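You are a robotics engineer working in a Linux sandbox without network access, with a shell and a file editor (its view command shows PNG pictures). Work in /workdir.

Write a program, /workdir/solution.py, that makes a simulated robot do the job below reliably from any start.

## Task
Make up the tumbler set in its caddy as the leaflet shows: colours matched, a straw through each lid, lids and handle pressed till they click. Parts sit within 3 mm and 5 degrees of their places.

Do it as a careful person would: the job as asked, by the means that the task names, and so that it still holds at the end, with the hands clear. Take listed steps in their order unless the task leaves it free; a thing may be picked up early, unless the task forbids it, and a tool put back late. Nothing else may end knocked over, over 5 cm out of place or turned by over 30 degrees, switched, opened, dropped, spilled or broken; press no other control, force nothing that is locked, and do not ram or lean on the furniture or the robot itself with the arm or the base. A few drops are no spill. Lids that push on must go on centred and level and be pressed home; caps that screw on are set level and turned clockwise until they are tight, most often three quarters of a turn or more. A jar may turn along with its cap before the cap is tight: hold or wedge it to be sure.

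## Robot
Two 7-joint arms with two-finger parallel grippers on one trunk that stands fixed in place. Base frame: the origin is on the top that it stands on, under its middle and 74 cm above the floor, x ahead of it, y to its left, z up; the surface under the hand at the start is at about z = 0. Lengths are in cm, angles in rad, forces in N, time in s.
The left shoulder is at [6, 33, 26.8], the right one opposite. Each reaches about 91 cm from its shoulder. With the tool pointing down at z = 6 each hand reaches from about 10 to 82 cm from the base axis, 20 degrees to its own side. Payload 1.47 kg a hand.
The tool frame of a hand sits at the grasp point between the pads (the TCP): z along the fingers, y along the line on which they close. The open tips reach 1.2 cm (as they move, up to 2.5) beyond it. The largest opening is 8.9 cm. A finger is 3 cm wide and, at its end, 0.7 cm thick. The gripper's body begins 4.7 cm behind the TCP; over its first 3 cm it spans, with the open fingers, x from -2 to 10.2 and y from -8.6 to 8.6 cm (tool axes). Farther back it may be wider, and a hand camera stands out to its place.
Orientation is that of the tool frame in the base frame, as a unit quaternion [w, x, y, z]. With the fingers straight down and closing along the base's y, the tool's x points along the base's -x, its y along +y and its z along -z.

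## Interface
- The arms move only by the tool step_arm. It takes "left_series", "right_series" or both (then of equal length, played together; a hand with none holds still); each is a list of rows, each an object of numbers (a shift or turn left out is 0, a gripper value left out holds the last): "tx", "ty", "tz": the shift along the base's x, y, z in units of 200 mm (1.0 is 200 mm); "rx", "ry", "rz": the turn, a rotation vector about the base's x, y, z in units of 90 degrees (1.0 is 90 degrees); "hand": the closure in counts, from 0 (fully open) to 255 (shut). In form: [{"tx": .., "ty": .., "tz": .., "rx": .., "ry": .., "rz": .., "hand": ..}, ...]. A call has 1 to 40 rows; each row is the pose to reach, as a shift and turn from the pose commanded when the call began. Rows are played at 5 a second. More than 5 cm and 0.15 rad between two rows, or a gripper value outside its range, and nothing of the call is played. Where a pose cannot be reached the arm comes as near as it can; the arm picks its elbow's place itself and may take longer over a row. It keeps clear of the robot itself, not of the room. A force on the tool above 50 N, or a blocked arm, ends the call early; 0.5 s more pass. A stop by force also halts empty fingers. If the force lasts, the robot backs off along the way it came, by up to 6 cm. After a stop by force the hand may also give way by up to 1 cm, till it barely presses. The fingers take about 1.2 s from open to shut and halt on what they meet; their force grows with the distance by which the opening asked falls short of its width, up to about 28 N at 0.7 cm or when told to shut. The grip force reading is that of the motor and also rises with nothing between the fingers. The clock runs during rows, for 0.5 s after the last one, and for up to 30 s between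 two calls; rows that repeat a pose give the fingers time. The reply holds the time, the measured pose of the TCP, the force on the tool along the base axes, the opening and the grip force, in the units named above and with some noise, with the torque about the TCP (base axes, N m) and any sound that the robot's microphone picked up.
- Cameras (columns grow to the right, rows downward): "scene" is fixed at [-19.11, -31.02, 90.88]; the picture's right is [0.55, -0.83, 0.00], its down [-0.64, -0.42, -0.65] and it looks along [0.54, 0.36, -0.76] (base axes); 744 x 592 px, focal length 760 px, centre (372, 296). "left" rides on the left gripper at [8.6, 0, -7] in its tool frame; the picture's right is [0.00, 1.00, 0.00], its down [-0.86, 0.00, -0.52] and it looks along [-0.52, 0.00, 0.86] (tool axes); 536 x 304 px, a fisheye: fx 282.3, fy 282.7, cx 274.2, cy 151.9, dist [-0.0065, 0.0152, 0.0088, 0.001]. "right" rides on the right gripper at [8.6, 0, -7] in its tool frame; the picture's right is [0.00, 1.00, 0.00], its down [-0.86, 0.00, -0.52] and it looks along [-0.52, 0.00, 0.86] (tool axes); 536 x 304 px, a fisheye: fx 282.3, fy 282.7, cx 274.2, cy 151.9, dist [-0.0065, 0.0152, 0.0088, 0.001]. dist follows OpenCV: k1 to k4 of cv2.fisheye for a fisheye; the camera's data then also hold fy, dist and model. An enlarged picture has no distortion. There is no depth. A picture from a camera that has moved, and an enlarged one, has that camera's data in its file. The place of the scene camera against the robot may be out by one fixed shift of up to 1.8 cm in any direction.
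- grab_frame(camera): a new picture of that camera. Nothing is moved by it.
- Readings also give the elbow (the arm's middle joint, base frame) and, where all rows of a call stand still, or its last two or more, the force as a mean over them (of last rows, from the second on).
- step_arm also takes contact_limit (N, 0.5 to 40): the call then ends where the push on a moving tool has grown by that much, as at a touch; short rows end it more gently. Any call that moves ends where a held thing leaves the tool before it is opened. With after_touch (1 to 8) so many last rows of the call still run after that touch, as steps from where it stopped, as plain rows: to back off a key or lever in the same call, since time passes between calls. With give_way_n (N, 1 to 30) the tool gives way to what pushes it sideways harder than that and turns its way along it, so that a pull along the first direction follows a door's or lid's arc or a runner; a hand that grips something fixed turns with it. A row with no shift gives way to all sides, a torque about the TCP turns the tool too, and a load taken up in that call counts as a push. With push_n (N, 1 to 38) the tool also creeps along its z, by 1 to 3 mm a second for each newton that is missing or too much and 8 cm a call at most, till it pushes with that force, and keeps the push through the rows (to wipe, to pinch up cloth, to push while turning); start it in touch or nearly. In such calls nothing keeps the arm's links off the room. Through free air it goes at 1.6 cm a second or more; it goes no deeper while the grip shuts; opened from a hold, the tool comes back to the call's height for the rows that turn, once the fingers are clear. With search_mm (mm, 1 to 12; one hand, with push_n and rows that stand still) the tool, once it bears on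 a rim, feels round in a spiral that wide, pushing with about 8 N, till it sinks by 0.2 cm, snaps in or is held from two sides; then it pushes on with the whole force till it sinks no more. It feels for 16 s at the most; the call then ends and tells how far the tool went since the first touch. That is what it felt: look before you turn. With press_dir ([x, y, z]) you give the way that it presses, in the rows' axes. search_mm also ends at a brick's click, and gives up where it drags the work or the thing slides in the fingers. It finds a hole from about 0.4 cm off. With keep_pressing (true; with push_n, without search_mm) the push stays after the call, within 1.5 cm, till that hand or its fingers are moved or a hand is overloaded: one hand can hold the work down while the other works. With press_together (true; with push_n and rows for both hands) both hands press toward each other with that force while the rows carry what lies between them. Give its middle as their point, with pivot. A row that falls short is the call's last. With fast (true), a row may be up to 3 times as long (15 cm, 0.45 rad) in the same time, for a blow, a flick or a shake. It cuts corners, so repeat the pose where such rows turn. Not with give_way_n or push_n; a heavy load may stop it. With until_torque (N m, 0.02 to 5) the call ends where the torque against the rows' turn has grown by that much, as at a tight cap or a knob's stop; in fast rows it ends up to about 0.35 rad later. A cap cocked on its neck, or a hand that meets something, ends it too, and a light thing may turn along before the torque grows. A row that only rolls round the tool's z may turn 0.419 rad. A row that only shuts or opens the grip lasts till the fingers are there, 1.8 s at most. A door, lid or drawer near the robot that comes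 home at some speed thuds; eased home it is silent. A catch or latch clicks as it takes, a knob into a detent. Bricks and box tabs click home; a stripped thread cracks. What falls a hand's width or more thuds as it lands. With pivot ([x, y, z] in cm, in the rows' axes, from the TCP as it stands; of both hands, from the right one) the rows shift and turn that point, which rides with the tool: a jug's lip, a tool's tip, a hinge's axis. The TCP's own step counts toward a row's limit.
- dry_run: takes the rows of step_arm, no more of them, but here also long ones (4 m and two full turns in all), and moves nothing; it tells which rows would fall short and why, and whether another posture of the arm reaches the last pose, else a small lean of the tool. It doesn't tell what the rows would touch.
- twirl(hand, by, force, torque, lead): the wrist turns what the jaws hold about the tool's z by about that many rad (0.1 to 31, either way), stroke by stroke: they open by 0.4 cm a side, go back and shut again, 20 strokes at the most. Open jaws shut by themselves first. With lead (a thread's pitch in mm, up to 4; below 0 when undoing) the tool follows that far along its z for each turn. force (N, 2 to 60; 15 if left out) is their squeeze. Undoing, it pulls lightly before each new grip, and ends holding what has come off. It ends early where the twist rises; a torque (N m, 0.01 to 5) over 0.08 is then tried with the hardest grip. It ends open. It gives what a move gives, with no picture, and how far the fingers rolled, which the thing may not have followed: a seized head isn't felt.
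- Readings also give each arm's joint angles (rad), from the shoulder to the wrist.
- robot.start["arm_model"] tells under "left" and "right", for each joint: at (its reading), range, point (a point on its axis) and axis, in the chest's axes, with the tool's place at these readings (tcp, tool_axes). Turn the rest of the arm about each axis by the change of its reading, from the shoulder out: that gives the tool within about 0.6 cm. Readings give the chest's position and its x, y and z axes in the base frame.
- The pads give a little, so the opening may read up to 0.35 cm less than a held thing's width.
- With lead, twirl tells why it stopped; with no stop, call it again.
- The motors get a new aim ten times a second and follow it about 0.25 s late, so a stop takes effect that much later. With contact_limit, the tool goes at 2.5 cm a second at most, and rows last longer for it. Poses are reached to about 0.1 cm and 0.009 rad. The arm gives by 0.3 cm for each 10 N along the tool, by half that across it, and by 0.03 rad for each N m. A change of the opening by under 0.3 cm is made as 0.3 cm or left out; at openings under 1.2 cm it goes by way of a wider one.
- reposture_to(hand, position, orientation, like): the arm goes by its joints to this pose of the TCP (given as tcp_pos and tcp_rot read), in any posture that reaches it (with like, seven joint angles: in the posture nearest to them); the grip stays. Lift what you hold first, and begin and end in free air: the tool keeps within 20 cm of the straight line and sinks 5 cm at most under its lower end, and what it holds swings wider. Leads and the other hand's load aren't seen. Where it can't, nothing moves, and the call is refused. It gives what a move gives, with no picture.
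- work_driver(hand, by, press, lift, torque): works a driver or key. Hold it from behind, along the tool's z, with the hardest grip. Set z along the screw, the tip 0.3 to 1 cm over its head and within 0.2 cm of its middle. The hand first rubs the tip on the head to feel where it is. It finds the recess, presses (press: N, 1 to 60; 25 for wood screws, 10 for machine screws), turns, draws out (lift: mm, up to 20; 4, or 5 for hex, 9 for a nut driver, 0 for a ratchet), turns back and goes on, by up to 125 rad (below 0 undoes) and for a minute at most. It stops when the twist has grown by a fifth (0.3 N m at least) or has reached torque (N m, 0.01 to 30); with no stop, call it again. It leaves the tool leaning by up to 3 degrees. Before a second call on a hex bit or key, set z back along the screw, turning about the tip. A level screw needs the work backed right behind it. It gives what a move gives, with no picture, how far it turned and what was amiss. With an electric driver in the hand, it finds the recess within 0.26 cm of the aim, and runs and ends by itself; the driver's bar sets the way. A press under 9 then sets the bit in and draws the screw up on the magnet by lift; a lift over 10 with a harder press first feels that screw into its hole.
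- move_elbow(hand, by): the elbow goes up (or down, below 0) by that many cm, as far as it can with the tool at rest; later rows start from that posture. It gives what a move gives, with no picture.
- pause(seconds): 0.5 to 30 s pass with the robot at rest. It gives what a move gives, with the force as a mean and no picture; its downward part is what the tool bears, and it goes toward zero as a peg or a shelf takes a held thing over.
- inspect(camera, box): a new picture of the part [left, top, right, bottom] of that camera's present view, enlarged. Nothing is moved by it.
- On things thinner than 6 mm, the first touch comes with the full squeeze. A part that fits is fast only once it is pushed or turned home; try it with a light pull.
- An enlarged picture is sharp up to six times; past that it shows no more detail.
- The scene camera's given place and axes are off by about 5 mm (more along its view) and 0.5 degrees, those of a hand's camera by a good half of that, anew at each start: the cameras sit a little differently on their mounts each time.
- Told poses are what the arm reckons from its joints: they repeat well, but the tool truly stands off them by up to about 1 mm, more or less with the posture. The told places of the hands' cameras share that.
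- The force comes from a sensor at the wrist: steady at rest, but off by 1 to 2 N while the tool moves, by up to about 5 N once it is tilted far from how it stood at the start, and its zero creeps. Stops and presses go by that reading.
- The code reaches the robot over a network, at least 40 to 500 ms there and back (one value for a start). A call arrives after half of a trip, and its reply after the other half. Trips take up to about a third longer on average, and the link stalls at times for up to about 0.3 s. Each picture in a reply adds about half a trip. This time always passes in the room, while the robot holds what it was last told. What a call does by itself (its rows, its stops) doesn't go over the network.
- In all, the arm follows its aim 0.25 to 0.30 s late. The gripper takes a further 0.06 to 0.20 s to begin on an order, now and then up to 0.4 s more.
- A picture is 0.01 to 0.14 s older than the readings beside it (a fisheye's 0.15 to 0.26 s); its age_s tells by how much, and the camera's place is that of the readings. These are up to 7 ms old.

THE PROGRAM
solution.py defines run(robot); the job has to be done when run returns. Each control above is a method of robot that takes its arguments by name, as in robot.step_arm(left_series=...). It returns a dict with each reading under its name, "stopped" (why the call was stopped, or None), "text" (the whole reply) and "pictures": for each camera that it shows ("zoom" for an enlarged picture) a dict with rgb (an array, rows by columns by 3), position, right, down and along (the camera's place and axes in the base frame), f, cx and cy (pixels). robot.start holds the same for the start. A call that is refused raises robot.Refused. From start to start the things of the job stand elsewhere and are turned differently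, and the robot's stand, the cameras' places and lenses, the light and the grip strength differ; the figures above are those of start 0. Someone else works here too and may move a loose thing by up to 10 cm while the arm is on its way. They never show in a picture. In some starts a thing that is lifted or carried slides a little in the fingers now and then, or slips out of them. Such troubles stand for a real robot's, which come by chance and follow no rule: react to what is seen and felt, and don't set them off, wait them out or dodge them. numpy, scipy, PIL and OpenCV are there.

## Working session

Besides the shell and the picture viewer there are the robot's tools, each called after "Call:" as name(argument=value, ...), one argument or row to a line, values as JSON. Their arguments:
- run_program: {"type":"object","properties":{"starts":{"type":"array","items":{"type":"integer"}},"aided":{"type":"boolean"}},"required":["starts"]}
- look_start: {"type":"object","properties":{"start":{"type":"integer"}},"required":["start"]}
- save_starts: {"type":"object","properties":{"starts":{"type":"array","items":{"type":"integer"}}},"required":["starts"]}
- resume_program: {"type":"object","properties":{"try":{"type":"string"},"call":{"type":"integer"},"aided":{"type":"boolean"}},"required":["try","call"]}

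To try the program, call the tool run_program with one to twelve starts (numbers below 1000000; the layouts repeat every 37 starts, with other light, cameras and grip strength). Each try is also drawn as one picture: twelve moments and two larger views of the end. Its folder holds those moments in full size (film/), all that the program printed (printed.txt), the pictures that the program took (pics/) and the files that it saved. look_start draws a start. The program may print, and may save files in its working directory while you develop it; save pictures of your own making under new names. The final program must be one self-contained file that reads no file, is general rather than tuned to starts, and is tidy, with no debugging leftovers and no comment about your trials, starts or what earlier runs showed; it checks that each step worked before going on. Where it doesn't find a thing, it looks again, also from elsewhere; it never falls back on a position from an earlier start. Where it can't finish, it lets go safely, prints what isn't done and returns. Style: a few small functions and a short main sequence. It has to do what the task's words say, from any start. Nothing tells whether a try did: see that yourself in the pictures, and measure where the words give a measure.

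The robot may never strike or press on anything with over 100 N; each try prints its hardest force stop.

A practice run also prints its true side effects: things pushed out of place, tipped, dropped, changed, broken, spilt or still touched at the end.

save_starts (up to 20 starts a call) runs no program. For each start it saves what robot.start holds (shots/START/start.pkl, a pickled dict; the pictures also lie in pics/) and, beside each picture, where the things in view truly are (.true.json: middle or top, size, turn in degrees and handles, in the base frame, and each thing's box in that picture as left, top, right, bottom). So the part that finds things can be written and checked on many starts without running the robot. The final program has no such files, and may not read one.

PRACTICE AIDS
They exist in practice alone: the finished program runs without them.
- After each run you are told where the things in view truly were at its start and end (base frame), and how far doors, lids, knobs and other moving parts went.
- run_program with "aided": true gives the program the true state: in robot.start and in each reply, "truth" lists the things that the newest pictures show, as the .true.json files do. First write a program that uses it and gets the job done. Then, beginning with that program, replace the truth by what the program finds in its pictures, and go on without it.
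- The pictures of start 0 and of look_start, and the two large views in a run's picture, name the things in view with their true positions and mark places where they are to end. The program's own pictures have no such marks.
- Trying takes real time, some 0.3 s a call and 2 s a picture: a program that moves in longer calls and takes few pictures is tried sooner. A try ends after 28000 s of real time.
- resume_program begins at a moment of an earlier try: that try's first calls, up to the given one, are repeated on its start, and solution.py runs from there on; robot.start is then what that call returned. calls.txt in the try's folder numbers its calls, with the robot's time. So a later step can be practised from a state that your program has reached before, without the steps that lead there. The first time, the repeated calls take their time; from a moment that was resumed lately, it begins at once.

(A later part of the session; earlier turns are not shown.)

```bash
cd /workdir && cat dev/main.py
```

```text
"""Makes up the tumbler set in its caddy: tumblers, lids, straws, handle. Lengths are in cm."""
from collections import namedtuple
from itertools import product

import cv2
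import numpy as np
from numpy.linalg import inv, norm
from scipy.ndimage import gaussian_filter1d, map_coordinates
from scipy.spatial.transform import Rotation

X, Y, Z = np.eye(3)
DEG = np.pi / 180


class Miss(Exception):
    """A step did not go as it should."""


# ------------------------------------------------------------------ poses (4 x 4 matrices)

def frame(place=(0, 0, 0), turn=(0, 0, 0)):
    pose = np.eye(4)
    pose[:3, :3], pose[:3, 3] = Rotation.from_rotvec(turn).as_matrix(), place
    return pose


def spin(angle, axis=Z):
    return frame(turn=angle * axis)


def above(pose, height):
    return frame(height * Z) @ pose


def at(pose, points):
    return np.asarray(points) @ pose[:3, :3].T + pose[:3, 3]


def turn_of(pose):
    return Rotation.from_matrix(pose[:3, :3]).as_rotvec()


def unit(vectors):
    return vectors / (norm(vectors, axis=-1, keepdims=True) + 1e-9)


def hoop(radius, z, count=12):
    angles = np.arange(count) * 2 * np.pi / count
    return np.c_[radius * np.cos(angles), radius * np.sin(angles), np.full(count, z)]


def lattice(xs, ys, zs):
    return np.array(list(product(xs, ys, zs)), float)


def pointing(place, heading, lean=0):
    """The tool pointing down, its camera toward the heading, its fingers leaning that way."""
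    return frame(place, heading * Z) @ DOWN @ spin(lean, Y)


DOWN = spin(np.pi, X)
HEADINGS = np.radians(np.arange(0, 360, 15))
YAWS = [spin(angle * DEG) for angle in range(0, 360, 3)]


# ------------------------------------------------------------------ the things

# Chroma (r - g, g - b) / (r + g + b) of each material, where the table counts as white.
CHROMA = {'pink': (.14, -.03), 'green': (-.16, .12), 'blue': (-.11, -.23), 'wood': (.09, .08)}
SHADES = [*CHROMA, 'dark', 'spot']
RING_ANGLES = {'pink': 0, 'green': 120, 'blue': 240}

# At a tube's outline its shade falls (sign 1), rises (-1) or changes either way (0).
Tube = namedtuple('Tube', 'shade sign radius low high bore pose ends', defaults=(0, np.eye(4), (-1, 1)))


class Thing:
    """A shape of tubes along its z axis, and where it belongs: at an offset on its host."""
    marks = ()              # (shade, weight, points) that tell it from afar
    rests = [np.eye(4)]     # how it may rest on the table
    turns = HEADINGS        # the turns about its axis in which it fits its seat
    clicks = False

    def __init__(self, name, tubes, host=None, offset=None, seated=False):
        self.name, self.tubes, self.host, self.offset, self.seated = name, tubes, host, offset, seated
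        self.pose, self.clicked = None, False
        self.skin = np.concatenate([
            at(tube.pose, hoop(tube.radius, z, 16 if tube.radius > 1 else 4)) for tube in tubes
            for z in np.linspace(tube.low, tube.high, int((tube.high - tube.low) / 1.5) + 2)])

    @property
    def seat(self):
        return self.host.pose @ self.offset


class Caddy(Thing):
    rests = YAWS

    def __init__(self):
        super().__init__('caddy', [Tube('dark', 1, 9.58, 0, .55)])
        self.socket = Thing('socket', [Tube('dark', 1, .82, 3.83, 3.83)], self, np.eye(4), True)
        self.rings = {colour: Thing(colour + ' ring', [Tube(colour, 1, 2.89, .6, 3, 2.41)], self,
                                    spin(angle * DEG) @ frame(5.8 * X), True)
                      for colour, angle in RING_ANGLES.items()}
        self.marks = [('dark', .3, hoop(9, 1)), ('dark', -.3, hoop(10.5, 1))]
        self.marks += [(colour, .45, at(ring.offset, hoop(2.6, 3))) for colour, ring in self.rings.items()]


class Tumbler(Thing):
    width, hold, depth = 4.92, 11, 2.4

    def __init__(self, colour, ring):
        tubes = [Tube(colour, 1, 2.58, 5.2, 12.2, ends=[1]), Tube(colour, 1, 2.34, .15, 2.5, ends=[-1]),
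                 Tube('dark', 1, 2.22, 12.5, 12.5)]
        super().__init__(colour + ' tumbler', tubes, ring, frame(.6 * Z))
        self.marks = [(colour, .6, np.r_[hoop(1.5, 2), hoop(1.5, 6)]), (colour, -.6, hoop(4.5, 2)),
                      ('dark', .6, hoop(1.3, 12)), ('dark', -.4, hoop(3.5, 12))]


class Lid(Thing):
    width, hold, depth = 5.87, 2.3, 1
    clicks, press_gap, press_height = True, 2.6, 1.55

    def __init__(self, colour, tumbler):
        tubes = [Tube(colour, 1, 2.92, 0, 1.38), Tube(colour, -1, .93, 1.55, 2.2)]
        super().__init__(colour + ' lid', tubes, tumbler, frame(11.5 * Z))
        self.marks = [(colour, 1.3, hoop(2.2, 1)), (colour, -1, hoop(4, 1)), (colour, -.3, hoop(.3, 2))]


class Straw(Thing):
    width, hold, depth = .81, 16.5, 13.05
    marks = [('spot', .5, [17.5 * Z]), ('wood', .4, hoop(1.5, 3.5))]
    rests = [frame(.6 * Z)]

    def __init__(self, colour, lid):
        tubes = [Tube('dark', 0, .4, 0, 17.4, ends=[-1]), Tube('dark', 1, .33, 17.5, 17.5)]
        super().__init__(colour + ' straw', tubes, lid, frame(-10.85 * Z))


class Handle(Thing):
    width, hold, depth = 1.2, 21.8, 3.4
    clicks, press_gap, press_height = True, 0, 23.1
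    turns = (0, np.pi)
    rests = [yaw @ frame((.8 + max(0, -20.6 * np.sin(slope))) * Z, (90 * DEG - slope) * Y)
             for yaw in YAWS for slope in np.radians([0, 9, 18, -9, -18])]

    def __init__(self, socket):
        eye, rod = frame(20.6 * Z, 90 * DEG * Y), np.linspace(.7, 17, 10)
        tubes = [Tube('dark', 1, .8, 0, 17.5, ends=[-1]), Tube('dark', 1, 2.5, -.6, .6, 1.6, eye)]
        super().__init__('handle', tubes, socket, frame(.6 * Z))
        around = np.r_[lattice([0], (-1.8, 1.8), rod), lattice([0], [0], (-1, -1.5, -2, 24, 24.5, 25))]
        self.marks = [('dark', .7, lattice([0], [0], rod)), ('dark', .3, at(eye, hoop(2.05, 0))),
                      ('dark', -1, around)]


# ------------------------------------------------------------------ seeing

CORNER, CELL, CELLS = np.array([-20., -75, 1]), np.array([.5, .5, 1]), (190, 320, 18)
FINGER_ROW = 190


def camera_pose(picture):
    return np.r_[np.transpose([picture[k] for k in ('right', 'down', 'along', 'position')]), [[0, 0, 0, 1]]]


def pixels(lens, pose, points):
    rays = at(inv(pose), points)
    if 'dist' in lens:
        angle = np.arctan2(norm(rays[..., :2], axis=-1), rays[..., 2])[..., None]
        flat = unit(rays[..., :2]) * angle * np.polyval([*lens['dist'][::-1], 1], angle ** 2)
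    else:
        flat = rays[..., :2] / np.maximum(rays[..., 2:], .1)
    return flat * (lens['f'], lens.get('fy', lens['f'])) + (lens['cx'] - .5, lens['cy'] - .5)


def table_tint(picture):
    total = picture['rgb'].sum(2)
    return np.median(picture['rgb'][total >= np.median(total)], axis=0)


class View:
    """A picture of an arm's camera, split into how much of each shade it shows."""

    def __init__(self, arm, picture):
        self.arm, self.lens = arm, picture
        rgb = cv2.GaussianBlur((picture['rgb'] / arm.tint).astype(np.float32), (0, 0), .7)
        rgb /= np.percentile(rgb.max(2), 75)
        self.total, self.shades = rgb.sum(2), {'dark': 1 - 2 * rgb.max(2) + rgb.min(2)}
        u, v = rgb[..., 0] - rgb[..., 1], rgb[..., 1] - rgb[..., 2]
        for shade, (a, b) in CHROMA.items():
            self.shades[shade] = np.maximum(a * u + b * v - 1.5 * abs(a * v - b * u), 0) / (a * a + b * b) / 2

    @property
    def pose(self):
        return camera_pose(self.lens) @ self.arm.mount

    def sample(self, shade, points):
        """The shade where these points appear; nan outside the picture."""
        where = np.moveaxis(pixels(self.lens, self.pose, points), -1, 0)[::-1]
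        return map_coordinates(self.shades[shade], where, order=1, cval=np.nan)

    def masks(self):
        """For each of SHADES, 1 where the picture shows it and 0 where not."""
        dark = self.shades['dark']
        spots = cv2.dilate(cv2.morphologyEx(dark, cv2.MORPH_TOPHAT, np.ones((9, 9))), np.ones((3, 3)))
        shares = [5.5 * self.shades[shade] / (self.total + .2) for shade in CHROMA]
        return np.clip(np.array([*shares, 3.5 * dark, 3.5 * spots]) - 1, 0, 1)


def fuse(views):
    """For each shade, how far the views agree that it fills each cell over the table."""
    points = np.moveaxis(np.indices(CELLS), 0, -1).reshape(CELLS[0], -1, 3) * CELL + CORNER
    filled, weights = np.zeros((len(SHADES), *points.shape[:2]), np.float32), .1
    for view in views:
        u, v = np.moveaxis(pixels(view.lens, view.pose, points).astype(np.float32), -1, 0)
        weight = unit(points - view.pose[:3, 3])[..., 2] ** 4
        weight *= (u > 0) & (u < view.total.shape[1] - 1) & (v > 0) & (v < FINGER_ROW)
        filled += weight * [cv2.remap(mask, u, v, cv2.INTER_LINEAR) for mask in view.masks()]
        weights = weights + weight
    return (filled / weights).reshape(-1, *CELLS)


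def detect(filled, thing, taken=()):
    """Where on the table the thing's marks match best, outside the discs taken; None if nowhere."""
    shades = np.concatenate([[SHADES.index(shade)] * len(points) for shade, _, points in thing.marks])
    weights = np.concatenate([[weight / len(points)] * len(points) for _, weight, points in thing.marks])
    marks = np.concatenate([points for *_, points in thing.marks])
    strides, best, found = np.array(filled.strides) // filled.itemsize, .5, None
    for rest in thing.rests:
        cells = np.rint(at(rest, marks) / CELL - Z).astype(int)
        cells[:, 2] = cells[:, 2].clip(0, CELLS[2] - 1)
        seeds = np.argwhere(filled[shades[0], 30:-30, 30:-30, cells[0, 2]] > .3) + 30 - cells[0, :2]
        for centre, radius in taken:
            seeds = seeds[norm(seeds * CELL[:2] + CORNER[:2] - centre, axis=1) > radius]
        index = (seeds @ strides[1:3])[:, None] + np.c_[shades, cells] @ strides
        scores = filled.take(index, mode='clip') @ weights
        if len(seeds) and scores.max() > best:
            best, found = scores.max(), frame([*seeds[scores.argmax()] * CELL[:2] + CORNER[:2], 0]) @ rest
    return found


def outline(tube, pose, eye):
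    """Points of the tube's outline as seen from the eye, and the way out across it at each."""
    pose = pose @ tube.pose
    eye, radial = at(inv(pose), eye), hoop(1, 0, 48)
    points, outward = [], []
    for face, (radius, wall) in product(tube.ends, ((tube.radius, 1), (tube.bore, -1))):
        rim = radial * radius + (tube.high if face > 0 else tube.low) * Z
        ray = eye - rim
        shows = (face * ray[:, 2] * wall * (radial * ray).sum(1) < 0) & (radius > 0)
        across = unit(np.cross(np.cross(Z, radial), ray))
        across *= np.sign((across * (wall * radial + face * Z)).sum(1, keepdims=True))
        points.append(rim[shows])
        outward.append(across[shows])
    heights = np.arange(tube.low + .3, tube.high - .2, .4)[:, None]
    for side in (-1, 1) if norm(eye[:2]) > tube.radius else ():
        across = spin(np.arctan2(eye[1], eye[0]) + side * np.arccos(tube.radius / norm(eye[:2])))[:3, 0]
        points.append(across * tube.radius + heights * Z)
        outward.append(across + 0 * heights)
    return at(pose, np.concatenate(points)), np.concatenate(outward) @ pose[:3, :3].T


def edges(view, tube, pose, reach):
    """The outline points in the picture, how far out the edge lies at each, and how clear it is."""
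    points, outward = outline(tube, pose, view.pose[:3, 3])
    steps = np.linspace(-1.3, 1.3, 27) * reach
    profile = view.sample(tube.shade, points[:, None] + outward[:, None] * steps[:, None])
    seen = ~np.isnan(profile).any(1)
    slope = gaussian_filter1d(profile[seen], 1.5, axis=1, order=1)
    slope = np.maximum(-tube.sign * slope if tube.sign else abs(slope), 0)
    peak = slope[:, 3:-3].argmax(1) + 3
    before, top, after = (slope[np.arange(len(peak)), peak + k] for k in (-1, 0, 1))
    clear = np.clip(top / .01 - .3, 0, 1) * (top > np.maximum(before, after))
    offset = steps[peak] + (after - before) / (4 * top - 2 * before - 2 * after + 1e-9) * reach / 10
    return points[seen], outward[seen], offset * (clear > 0), clear


def fit(views, tubes, pose, slack, reach, mount_slack=(0,) * 6):
    """Shifts and turns the pose, by about its slack, till the outline lies on the edges seen.

    Returns the pose and the share of the outline that agrees. With mount_slack it also corrects
    how the views' camera sits on its hand.
    """
    scale, moved = np.r_[slack, mount_slack], np.zeros(12)
    for span in np.geomspace(reach, .2, 6):
        rows, offsets, clear = [], [], []
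        for view, tube in product(views, tubes):
            points, outward, offset, sure = edges(view, tube, pose, span)
            row = []
            for body, sign in ((pose, 1), (view.pose, -1)):
                way = sign * outward @ body[:3, :3]
                row += [way, np.cross(at(inv(body), points), way)]
            rows.append(np.hstack(row) * scale)
            offsets.append(offset)
            clear.append(sure)
        rows, offsets, clear = map(np.concatenate, (rows, offsets, clear))
        step = np.zeros(12)
        for tolerance in span * np.array([1, .6, .4, .3, .3]):
            weighted = rows.T * clear * 25 / (1 + ((offsets - rows @ step) / tolerance) ** 2) ** 2
            step = np.linalg.solve(weighted @ rows + np.eye(12), weighted @ offsets - moved)
        moved += step
        shift, turn, mount_shift, mount_turn = (step * scale).reshape(4, 3)
        pose = pose @ frame(shift, turn)
        views[0].arm.mount = views[0].arm.mount @ frame(mount_shift, mount_turn)
    return pose, clear @ (abs(offsets - rows @ step) < .08) / max(len(clear), 20)


def best_fit(views, tubes, guesses, slack, reaches):
    """The fit that agrees best, of those from each guess; earlier ones win a near tie."""
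    fits = [fit(views, tubes, guess, slack, reach) for guess, reach in product(guesses, reaches)]
    return next(found for found in fits if found[1] > max(share for _, share in fits) - .03)


STANDING, TURNING, FREE = (1, 1, 0, 0, 0, 0), (1, 1, 0, 0, 0, .2), (1, 1, 1, .1, .1, .5)


def settle(views, thing, guess, slack, reach=.8, least=.25):
    """The thing's exact pose near the guess; a Miss if the views do not show it there."""
    pose, share = best_fit(views, thing.tubes, [guess], slack, (.3, reach))
    if share < least:
        raise Miss(f'the {thing.name} is not where it should be')
    return pose


# ------------------------------------------------------------------ an arm

TRAVEL_HEIGHT, CEILING = 30, 20


def tip(gap):
    """How far the fingers reach beyond the TCP at this opening."""
    return np.interp(gap, (1.6, 3, 5, 5.9, 7, 8.9), (2.5, 2.45, 2.25, 2.1, 1.87, 1.2))


def hand(gap):
    """The gripper, its camera and the wrist as balls (x, y, z, radius) in the tool frame."""
    finger = [(x, gap / 2 + out, tip(gap) - back, radius) for x in (-.8, .8)
              for out, back, radius in ((.45, .7, .7), (.8, 2.2, .9), (1.6, 4.6, 1.4), (2.6, 7.6, 1.7))]
    half = np.array([*finger, (0, 3, -8.6, 3.8)])
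< truncated lines 341-468 >
...(camera=self.side)['pictures'][self.side]
        self.pose = camera_pose(picture) @ inv(self.camera)
        return View(self, picture)

    def regard(self):
        """Sees how the load sits in the fingers, as it may have slid or swung there."""
        view = self.look(at(self.pose @ self.grasp, self.thing.skin))
        tubes = [tube._replace(pose=frame(-Z) @ self.grasp @ tube.pose) for tube in self.thing.tubes]
        pads = [self.pose @ frame(Z + slid * Z, swung * DEG * Y) for slid in (0, .7) for swung in (0, -4, 4)]
        pads, share = best_fit([view], tubes, pads, (.3, .1, .5, .01, .05, .01), (.3, .8))
        if share > .3:
            self.grasp = inv(self.pose) @ pads @ frame(-Z) @ self.grasp


# ------------------------------------------------------------------ the job

SURVEY = ((19, 12, 180), (19, -2, -90), (19, 10, 0), (44, 13, -90), (40, 22, 0), (32, 50, 90))
LEANS = np.radians([0, 15, -15, 30])
MEETING = np.array([33., 0, 42])
MAST = hoop(6.5, 40, 24) - 2 * X


class Job:
    def __init__(self, robot):
        self.arms = [Arm(robot, 'left'), Arm(robot, 'right')]
        self.caddy, self.wood = Caddy(), np.zeros((0, 3))
        self.tumblers = [Tumbler(colour, ring) for colour, ring in self.caddy.rings.items()]
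        self.lids = [Lid(*pair) for pair in zip(RING_ANGLES, self.tumblers)]
        self.straws = [Straw(*pair) for pair in zip(RING_ANGLES, self.lids)]
        self.handle = Handle(self.caddy.socket)
        self.parts = [*self.tumblers, *self.lids, *self.straws, self.handle]
        self.things = [self.caddy, self.caddy.socket, *self.caddy.rings.values(), *self.parts]
        self.active, self.calibrated = self.arms[0], False

    def other(self, arm):
        return self.arms[arm is self.arms[0]]

    def use(self, arm):
        """Makes room for this arm."""
        if self.other(arm).pose[1, 3] * self.other(arm).sign < 61:
            self.other(arm).park()
        return arm

    # ---- finding things

    def survey(self):
        """Looks over the whole table with both hands and finds what is not yet in the caddy."""
        views = []
        for arm in self.arms:
            arm.rise()
        for arm in self.arms:
            for x, y, heading in SURVEY:
                self.use(arm).travel(pointing((x, y * arm.sign, 42), heading * DEG * arm.sign))
                views.append(arm.look())
        filled = fuse(views)
        self.caddy.pose = detect(filled, self.caddy)
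        if self.caddy.pose is None:
            raise Miss('the caddy is not to be seen')
        self.locate_caddy(views, 1.5)
        if not self.calibrated:
            for arm in self.arms[::-1]:
                self.calibrate(arm)
            filled, self.calibrated = fuse(views), True
        self.wood = np.argwhere(filled[SHADES.index('wood'), ..., 3:4] > .7) * CELL + CORNER + 3.5 * Z
        taken = [(self.caddy.pose[:2, 3], 9)]
        for part in self.parts:
            if not part.seated and all(arm.thing is not part for arm in self.arms):
                part.pose = detect(filled, part, taken if part is not self.handle else ())
                if part.pose is not None:
                    taken.append((part.pose[:2, 3], 3))
        if not self.handle.seated and self.handle.pose is not None:
            near = sorted(views, key=lambda view: norm(view.pose[:3, 3] - at(self.handle.pose, 20 * Z)))[:5]
            rolled = [self.handle.pose @ spin(roll * DEG) for roll in (0, 45, 90, 135)]
            self.handle.pose = best_fit(near, self.handle.tubes, rolled, FREE, [1])[0]

    def locate_caddy(self, views, reach, mount_slack=(0,) * 6):
        """Fits the caddy with all that is seated in it."""
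        self.follow()
        tubes = [tube._replace(pose=inv(self.caddy.pose) @ thing.pose @ tube.pose) for thing in self.things
                 if thing.seated or thing is self.caddy for tube in thing.tubes]
        self.caddy.pose, share = fit(views, tubes, self.caddy.pose, TURNING, reach, mount_slack)
        self.follow()
        return share

    def follow(self):
        for thing in self.things:
            if thing.seated:
                thing.pose = thing.seat

    def calibrate(self, arm):
        """Finds how the arm's camera sits on its hand, from views all round the caddy."""
        centre, views = self.caddy.pose[:3, 3], []
        azimuth = arm.polar(self.caddy.pose)[1]
        for roll, height, angle in ((130, 30, 20), (45, 38, 15), (-45, 30, 28), (-130, 36, 20)):
            poses = [arm.aimed(pointing(height * Z, azimuth + roll * DEG * arm.sign, lean), centre, angle * DEG) for lean in LEANS]
            for pose in poses:
                if arm.strain(pose) < np.inf and self.use(arm).can(pose):
                    arm.travel(pose)
                    views.append(arm.look(at(self.caddy.pose, self.caddy.skin)))
                    break
        if len(views) < 2 or self.locate_caddy(views, 1, (.3, .3, .3, .006, .006, .006)) < .4:
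            arm.mount = np.eye(4)
            raise Miss('the caddy is not where it should be')

    # ---- choosing how to stand

    def crowding(self, arm, pose, gap, thing):
        """0 where the hand has room, more the nearer it comes to anything but the thing."""
        tops = [MAST, self.wood, hoop(6, 30, 24) + arm.base, hoop(14, 70, 48) + self.other(arm).base]
        tops = np.concatenate(tops + [at(other.pose, other.skin) for other in self.things
                                      if other is not thing and other.pose is not None])
        tops = tops[norm(tops[:, :2] - pose[:2, 3], axis=1) < 20]
        centres, radii = at(pose, hand(gap)[:, :3]), hand(gap)[:, 3]
        offsets = centres[:, None] - tops
        offsets[..., 2] = offsets[..., 2].clip(0)
        room = (norm(offsets, axis=2) - radii[:, None]).min(initial=9)
        # The leaflet and the boxes stand somewhere behind the parts.
        backdrop = np.minimum(max(44, pose[0, 3] + 4) + centres[:, 2] / 1.9, max(52, pose[0, 3] + 5))
        behind = np.maximum(backdrop - centres[:, 0], centres[:, 2] - 19) - radii
        return 2 * max(0, 2 - room) ** 2 + .5 * max(0, 1 - behind.min()) ** 2

    def ranked(self, options, gap, thing, grasp=None):
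        """The options (cost, arm, pose) that are in reach, from above too, the best first."""
        costs = [cost + arm.strain(pose) + arm.strain(arm.clear(pose, thing, inv(pose) @ thing.pose if grasp is None else grasp))
                 for cost, arm, pose in options]
        costs = [cost + self.crowding(arm, pose, gap, thing) if cost < np.inf else cost for cost, (_, arm, pose) in zip(costs, options)]
        return [options[i][1:] for i in np.argsort(costs) if costs[i] < np.inf]

    def grips(self, thing):
        """Options for taking the thing as it rests."""
        axis = thing.pose[:3, 2]
        if axis[2] > .9:
            ways = [(0, at(thing.pose, thing.hold * Z), heading) for heading in HEADINGS]
        else:
            ways = [(.1 * abs(spot - 12), at(thing.pose, spot * Z) + Z, np.arctan2(axis[1], axis[0]) + flip)
                    for spot in (6, 8, 10, 12) for flip in (0, np.pi)]
        for arm, lean, (cost, place, heading) in product(self.arms, LEANS, ways):
            floor = .25 + tip(self.width(thing)) * np.cos(lean) + 1.5 * abs(np.sin(lean))
            yield cost + 3 * abs(lean), arm, pointing(np.r_[place[:2], max(place[2], floor)], heading, lean)

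    def width(self, thing):
        return thing.width if thing.pose[2, 2] > .9 else 1.6

    def puts(self, arm, thing, grasp):
        """Poses of the arm that seat the thing held thus."""
        options = [(0, arm, thing.seat @ spin(turn) @ inv(grasp)) for turn in thing.turns]
        return [pose for _, pose in self.ranked(options, thing.width + 1.6, thing, grasp)]

    def meetings(self, giver, thing, grasp):
        """Poses (giver, taker) in which the other arm can take the thing by its top."""
        taker, found = self.other(giver), []
        for turn in thing.turns:
            grips = inv(grasp), pointing(thing.hold * Z, turn + 90 * DEG)
            ways = [grip[:3, 2] for grip in grips]
            level = Rotation.align_vectors([-Z, giver.sign * Y], [ways[0] + ways[1], ways[1] - ways[0]])[0]
            pose = frame(MEETING, level.as_rotvec()) @ frame(-(grips[0] + grips[1])[:3, 3] / 2)
            give, take = (pose @ grip for grip in grips)
            balls = hand(4)
            apart = norm(at(give, balls[:, :3])[:, None] - at(take, balls[:, :3]), axis=2) - balls[:, 3:] - balls[:, 3]
            cost = giver.strain(give) + taker.strain(take)
            if cost < np.inf and apart.min() > 1.5 and self.puts(taker, thing, inv(grips[1])):
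                found.append((cost, give, take))
        return [poses for _, *poses in sorted(found, key=lambda option: option[0])]

    # ---- the steps

    def pick(self, thing):
        upright, width = thing.pose[2, 2] > .9, self.width(thing)
        for arm, pose in self.ranked(list(self.grips(thing)), width + 2.4, thing):
            grasp = inv(pose) @ thing.pose
            onward = (self.puts if upright else self.meetings)(arm, thing, grasp)
            if onward and self.use(arm).can(arm.clear(pose), pose):
                break
        else:
            raise Miss(f'the {thing.name} is out of reach')
        arm.open(width + 2.4)
        arm.travel(above(pose, 9))
        arm.creep(above(pose, 9))
        view = arm.look(at(thing.pose, thing.skin))
        seen = settle([view], thing, thing.pose, STANDING if upright else (.5, .5, .5, .02, .02, .1))
        pose = frame(at(seen, grasp[:3, :3].T @ -grasp[:3, 3] * Z) - at(thing.pose, grasp[:3, :3].T @ -grasp[:3, 3] * Z)) @ pose
        thing.pose = seen
        arm.creep(pose)
        arm.seize(thing, thing.pose, width)
        thing.pose = None
        arm.go(above(pose, 2))
        arm.rise()
        arm.regard()
        return arm

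    def hand_over(self, giver):
        """Passes a thing that was lying to the other hand, which takes it by its top."""
        taker, thing = self.other(giver), giver.thing
        for give, take in self.meetings(giver, thing, giver.grasp):
            if giver.can(give):
                break
        else:
            raise Miss(f'the {thing.name} cannot be passed on')
        giver.travel(give)
        taker.open(thing.width + 3)
        taker.travel(take @ frame(-14 * Z))
        taker.go(take @ frame(-7 * Z))
        pose = giver.pose @ giver.grasp
        seen = settle([taker.look(at(pose, thing.skin))], thing, pose, (.3, .3, .3, .02, .02, .1), least=.25)
        take = seen @ inv(give @ giver.grasp) @ take
        taker.creep(take)
        taker.seize(thing, seen, thing.width)
        giver.open(5)
        giver.go(giver.pose @ frame(-8 * Z))
        giver.park()
        taker.regard()
        return taker

    def place(self, arm):
        thing, host = arm.thing, arm.thing.host
        mouth = at(thing.seat, thing.depth * Z)
        for pose in self.puts(arm, thing, arm.grasp):
            outlook = arm.aimed(arm.clear(pose), mouth, 9 * DEG)
            if self.use(arm).can(outlook, arm.clear(pose), pose):
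                break
        else:
            raise Miss(f'the place of the {thing.name} is out of reach')
        turn = inv(thing.seat) @ pose @ arm.grasp
        arm.travel(outlook)
        if thing is self.handle:
            self.locate_caddy([arm.look(at(self.caddy.pose, self.caddy.skin))], .8)
        host.pose = settle([arm.look(at(host.pose, host.skin))], host, host.pose, STANDING)
        arm.regard()
        goal = thing.seat @ turn @ inv(arm.grasp)
        arm.go(arm.clear(goal))
        arm.creep(above(goal, thing.depth + 2))
        touched = arm.touch(above(goal, -1))
        if not touched or arm.pose[2, 3] > goal[2, 3] + .8:
            raise Miss(f'the {thing.name} did not go into its place')
        thing.clicked = arm.clicked
        arm.open(arm.width + 1.6)
        arm.go(above(goal, 9))
        thing.pose = settle([arm.look(at(thing.seat, thing.skin))], thing, thing.seat, STANDING, least=.2)
        thing.seated = True

    def put(self, thing):
        arm = next((arm for arm in self.arms if arm.thing is thing), None)
        if arm is None:
            if thing.pose is None:
                raise Miss(f'the {thing.name} is not to be seen')
            arm = self.pick(thing)
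        if arm.grasp[2, 2] > -.8:
            arm = self.hand_over(arm)
        arm.clicked = False
        self.place(arm)

    def press(self, thing):
        """Presses the thing home with the fingertips, a little harder each time till it clicks."""
        if thing.clicked:
            return
        top = at(thing.pose, (thing.press_height + tip(thing.press_gap)) * Z)
        yaw = np.arctan2(thing.pose[1, 0], thing.pose[0, 0])
        options = [(0, arm, pointing(top, yaw + turn)) for arm in self.arms for turn in thing.turns]
        for arm, pose in self.ranked(options, thing.press_gap, thing):
            if self.use(arm).can(arm.clear(above(pose, 9)), pose):
                break
        else:
            raise Miss(f'the {thing.name} is out of reach')
        arm.travel(above(pose, 9))
        arm.open(thing.press_gap + 3)
        seen = settle([arm.look(at(thing.pose, thing.skin))], thing, thing.pose, STANDING, least=.2)
        pose, thing.pose = frame((seen - thing.pose)[:3, 3]) @ pose, seen
        arm.open(thing.press_gap)
        arm.creep(above(pose, 2))
        arm.clicked, unloaded = False, arm.force[2]
        if not arm.touch(above(pose, -.8)):
            raise Miss(f'the {thing.name} is not where it should be')
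        spot = arm.pose
        for _ in range(16):
            if arm.clicked or arm.force[2] - unloaded > 42:
                break
            arm.play([above(spot, arm.pose[2, 3] - spot[2, 3] - .22)])
        thing.clicked = arm.clicked
        arm.play([above(spot, 3)])
        if not thing.clicked:
            raise Miss(f'the {thing.name} did not click')

    def attempt(self, step, *things, tries=2):
        """Does a step; after a miss it backs off, looks over the table and tries again."""
        for again in range(tries):
            try:
                if again:
                    self.survey()
                step(*things)
                return True
            except (Miss, self.arms[0].robot.Refused) as miss:
                print('Trouble:', miss)
                for arm in self.arms:
                    if not arm.thing:
                        arm.open(min(arm.gap + 2, 8.9))
        return False


def run(robot):
    job = Job(robot)
    if job.attempt(job.survey):
        for part in job.parts:
            if not job.attempt(job.put, part) or part.clicks and not job.attempt(job.press, part):
                break
    for arm in job.arms:
        arm.park()
    missing = [part.name for part in job.parts if not part.seated or part.clicks and not part.clicked]
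    print('Not done: ' + ', '.join(missing) if missing else 'The set is made up.')
```

```bash
cd /workdir && cat dev/harness.py solution.py tmp/over.py; ls runs; cat runs/012_start0/log.txt
```

```text
"""Development wrapper: logs fits, draws overlays, compares with the truth when aided."""
import sys, os, pickle, traceback, time, importlib
sys.path.insert(0,'/workdir/dev')
import numpy as np, cv2
import main as M
np.set_printoptions(precision=2,suppress=True,linewidth=170)
S=dict(n=0,t=0,truth=[],job=None,fits=[])
class Spy:
    def __init__(s,robot): s._r=robot; s.start=robot.start; s.Refused=robot.Refused; s.calls=0
    def __getattr__(s,name):
        f=getattr(s._r,name)
        def g(**k):
            r=f(**k); s.calls+=1; S['calls']=s.calls
            S['t']=r.get('time_s',S['t'])
            if r.get('truth'): S['truth']=r['truth']
            if name=='dry_run' and 'every row' not in r['text']: log('dry',r['text'][:110].replace('\n',' '))
            for l in r['text'].split('\n'):
                if l.startswith('heard'): log(l)
            if r.get('stopped') and 'as was asked' not in r['stopped']: log('STOP',r['stopped'][:160])
            return r
        return g
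def log(*a): print('%4d %5.0f'%(S.get('calls',0),S['t']),*a)
import inspect
depth=[0]
def logged(name):
    f0=getattr(M,name)
    def f(views,tubes,pose,slack,reach,*a,**k):
        depth[0]+=1
        try: P,q=f0(views,tubes,pose,slack,reach,*a,**k)
        finally: depth[0]-=1
        if depth[0]: return P,q
        who=[f.function for f in inspect.stack()[1:4] if f.function not in('settle','<listcomp>','wrap')][0]
        first=pose[0] if isinstance(pose,list) else pose
        d=M.inv(first)@P; S['n']+=1
        log('  fit#%d %s q%.2f d%s t%s -> %s'%(S['n'],who,q,d[:3,3],(M.turn_of(d)/M.DEG).round(1),P[:3,3]))
        S['fits'].append(dict(n=S['n'],who=who,pics=[(v.lens,v.arm.tint,v.arm.mount) for v in views[:5]],tubes=[tuple(t) for t in tubes],pose=pose,slack=slack,reach=reach,out=P,q=q))
        return P,q
    setattr(M,name,f)
logged('fit'); logged('best_fit')
ONLY=[]
attempt0=M.Job.attempt
def attempt(job,step,*things,**k):
    if ONLY and things and not any(o in things[0].name for o in ONLY): return True
    return attempt0(job,step,*things,**k)
M.Job.attempt=attempt
def wrapped(cls,name,after=None):
    f=getattr(cls,name)
    def wrap(self,*a,**k):
        if cls is M.Job: S['job']=self; log(name,*[getattr(x,'name',getattr(x,'side','')) for x in a])
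        r=f(self,*a,**k)
        if after: after(self,*a,r=r)
        return r
    setattr(cls,name,wrap)
def show(job,*a,r=None):
    log('   ',' '.join('%s:%s'%(p.name[0]+p.name.split()[-1][0],None if p.pose is None else '(%.1f,%.1f%s)'%(*p.pose[:2,3],'' if p.pose[2,2]>.99 else ' ax%s'%p.pose[:3,2])) for p in job.parts if not p.seated))
def arm_state(tag):
    def f(arm,*a,r=None):
        v=arm.polar(arm.pose); log('   ',tag,arm.side,r,arm.pose[:3,3],'roll %.0f'%(v[3]/M.DEG),'tilt',v[4:]/M.DEG,'gap',arm.gap,'F',arm.force)
    return f
wrapped(M.Job,'survey',show)
wrapped(M.Job,'calibrate',lambda j,arm,r=None:log('    mount',arm.mount[:3,3],M.turn_of(arm.mount)/M.DEG))
for n in('pick','hand_over','place'): wrapped(M.Job,n)
wrapped(M.Job,'press')
wrapped(M.Arm,'touch',arm_state('touch')); wrapped(M.Arm,'seize',arm_state('seize'))
def run(robot):
    t0=time.time(); out=sys.stdout; sys.stdout=open('log.txt','w',buffering=1)
    try: M.run(Spy(robot))
    except Exception: traceback.print_exc(file=sys.stdout)
    sys.stdout.close(); sys.stdout=out
    print(''.join(l for l in open('log.txt') if not l[:4].strip().isdigit() or 'STOP' in l or 'thud' in l),end='')
    pickle.dump(S['fits'],open('fits.pkl','wb')); print('real %.0f s'%(time.time()-t0))
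import sys
sys.path.insert(0,'/workdir/dev')
from harness import run, ONLY
ONLY+=['handle']
import sys,pickle,cv2,numpy as np
sys.path.insert(0,'/workdir/dev'); import main as M
class A: pass
def views(f):
    out=[]
    for lens,tint,mount in f['pics']:
        a=A(); a.tint=tint; a.mount=mount; out.append(M.View(a,lens))
    return out
def draw(f,P=None,size=400,tubes=None):
    P=f['out'] if P is None else P; ims=[]
    for v in views(f):
        im=v.lens['rgb'][...,::-1].copy(); k=size/im.shape[0]; im=cv2.resize(im,None,fx=k,fy=k,interpolation=cv2.INTER_AREA if k<1 else cv2.INTER_CUBIC)
        for t in tubes or f['tubes']:
            p,o,off,c=M.edges(v,M.Tube(*t),P,.2)
            for u,good in zip(M.pixels(v.lens,v.pose,p),(c>.5)&(abs(off)<.08)): cv2.circle(im,(int((u[0]+.5)*k),int((u[1]+.5)*k)),1,(0,255,255) if good else (0,0,255),-1)
        if im.shape[1]>size: x=(im.shape[1]-size)//2; im=im[:,x:x+size].copy()
        cv2.putText(im,'%d %s %.2f'%(f['n'],f['who'],f['q']),(5,15),0,.5,(255,255,0),1); ims.append(im)
    return ims
def sheet(ims,w=4):
    while len(ims)%w: ims.append(ims[0]*0)
    cv2.imwrite('/workdir/tmp/a.png',np.vstack([np.hstack(ims[i:i+w]) for i in range(0,len(ims),w)]))
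if __name__=='__main__':
    F=pickle.load(open(sys.argv[1]+'/fits.pkl','rb')); want=[int(a) for a in sys.argv[2:]]
    ims=[im for f in F if not want or f['n'] in want for im in draw(f,size=400 if want else 250)]
    sheet(ims,4 if want else 7)
003_start1
004_start0
005_start13
006_start1
007_start13
008_start13
009_start1
009_start2
009_start20
009_start23
009_start27
009_start32
009_start34
009_start7
010_start13
011_start13
012_start0
012_start1
   0     0 survey
  28    58   fit#1 locate_caddy q0.16 d[-0.62 -0.02  0.  ] t[0.  0.  2.6] -> [18.89 13.94  0.  ]
  28    58 calibrate right
  36    73 dry right hand would fall short: row 3, 4 (row 3: the arm would meet the other arm; short by 0.4 cm and 0.035 rad;
  42    81   fit#2 locate_caddy q0.93 d[0.11 0.1  0.  ] t[ 0.   0.  -0.3] -> [18.99 14.06  0.  ]
  42    81     mount [ 0.03  0.06 -0.13] [-0.03 -0.37 -0.11]
  42    81 calibrate left
  56   106   fit#3 locate_caddy q0.90 d[0.01 0.19 0.  ] t[0.  0.  0.3] -> [18.98 14.25  0.  ]
  56   106     mount [-0.1   0.11  0.03] [-0.24 -0.23 -0.29]
  56   106   fit#4 survey q0.51 d[ 0.5   0.12 -0.08] t[-0.6 -0.4 -7.4] -> [ 39.88 -33.58   0.3 ]
  56   106     pt:(24.5,40.0) gt:(42.0,52.0) bt:(28.5,31.0) pl:(51.0,39.5) gl:(36.0,3.0) bl:(37.0,21.5) ps:(23.0,-12.5) gs:(27.0,-22.0) bs:(25.0,-17.0) hh:(39.9,-33.6 ax[-0.06  1.    0.01])
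  56   106 pick handle
  64   137   fit#5 pick q0.81 d[-0.27 -0.21 -0.07] t[-0.2  0.3  4.5] -> [ 40.06 -33.65   0.59]
  66   143     seize right None [ 39.12 -21.6    2.94] roll 75 tilt [-0.09 -0.24 -0.  ] gap 1.59 F [-1.1  0.6  2.7]
  69   146   fit#6 regard q0.72 d[ 0.02 -0.04  0.42] t[ 0.1  2.  -0.1] -> [ 39.32 -21.68  28.62]
  69   146 hand_over right
  75   156   fit#7 hand_over q0.29 d[0.02 0.01 0.01] t[-0.  -0.5  2.8] -> [ 32.82 -10.79  28.8 ]
  77   162     seize left None [32.69  3.95 44.8 ] roll 48 tilt [-44.41   0.43   0.  ] gap 1.2 F [-0.5 -2.5  1.5]
  82   173   fit#8 regard q0.71 d[-0.04  0.11  0.02] t[-0.9 -0.2 -0. ] -> [32.78  3.42 44.  ]
  82   173 place left
  85   178   fit#9 locate_caddy q0.84 d[ 0.03 -0.02  0.  ] t[ 0.  0. -0.] -> [19.01 14.23  0.  ]
  86   178   fit#10 place q0.92 d[ 0.01 -0.01  0.  ] t[0. 0. 0.] -> [19.02 14.22  0.  ]
  87   178   fit#11 regard q0.58 d[ 0.04  0.01 -0.1 ] t[ 0.3 -4.3  0. ] -> [18.9  15.68 40.88]
  90   189     touch left True [19.12 14.39 25.65] roll -29 tilt [-0.06 -4.38 -0.  ] gap 1.2 F [0.2 0.4 0.2]
Trouble: the handle did not go into its place
  91   190 survey
 118   243   fit#12 locate_caddy q0.37 d[-0.    0.23  0.  ] t[ 0.   0.  -3.4] -> [18.96 14.23  0.  ]
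 118   243     pt:(24.5,40.0) gt:(42.0,52.0) bt:(28.5,31.0) pl:(51.0,39.5) gl:(36.0,3.0) bl:(37.0,21.5) ps:(23.0,-12.5) gs:(27.0,-22.0) bs:(25.0,-17.0) hh:None
 118   243 place left
 123   256   fit#13 locate_caddy q0.84 d[0.05 0.02 0.  ] t[ 0.   0.  -0.1] -> [19.01 14.25  0.  ]
 124   256   fit#14 place q0.88 d[ 0.   -0.01  0.  ] t[0. 0. 0.] -> [19.02 14.24  0.  ]
 125   256   fit#15 regard q0.55 d[0.21 0.01 0.18] t[ 0.  -0.9 -0. ] -> [18.87 18.43 40.58]
 128   268     touch left True [19.19 14.73 25.63] roll -30 tilt [-0.25 -5.18  0.  ] gap 1.2 F [0.4 0.1 0.6]
Trouble: the handle did not go into its place
Not done: pink tumbler, green tumbler, blue tumbler, pink lid, green lid, blue lid, pink straw, green straw, blue straw, handle
```

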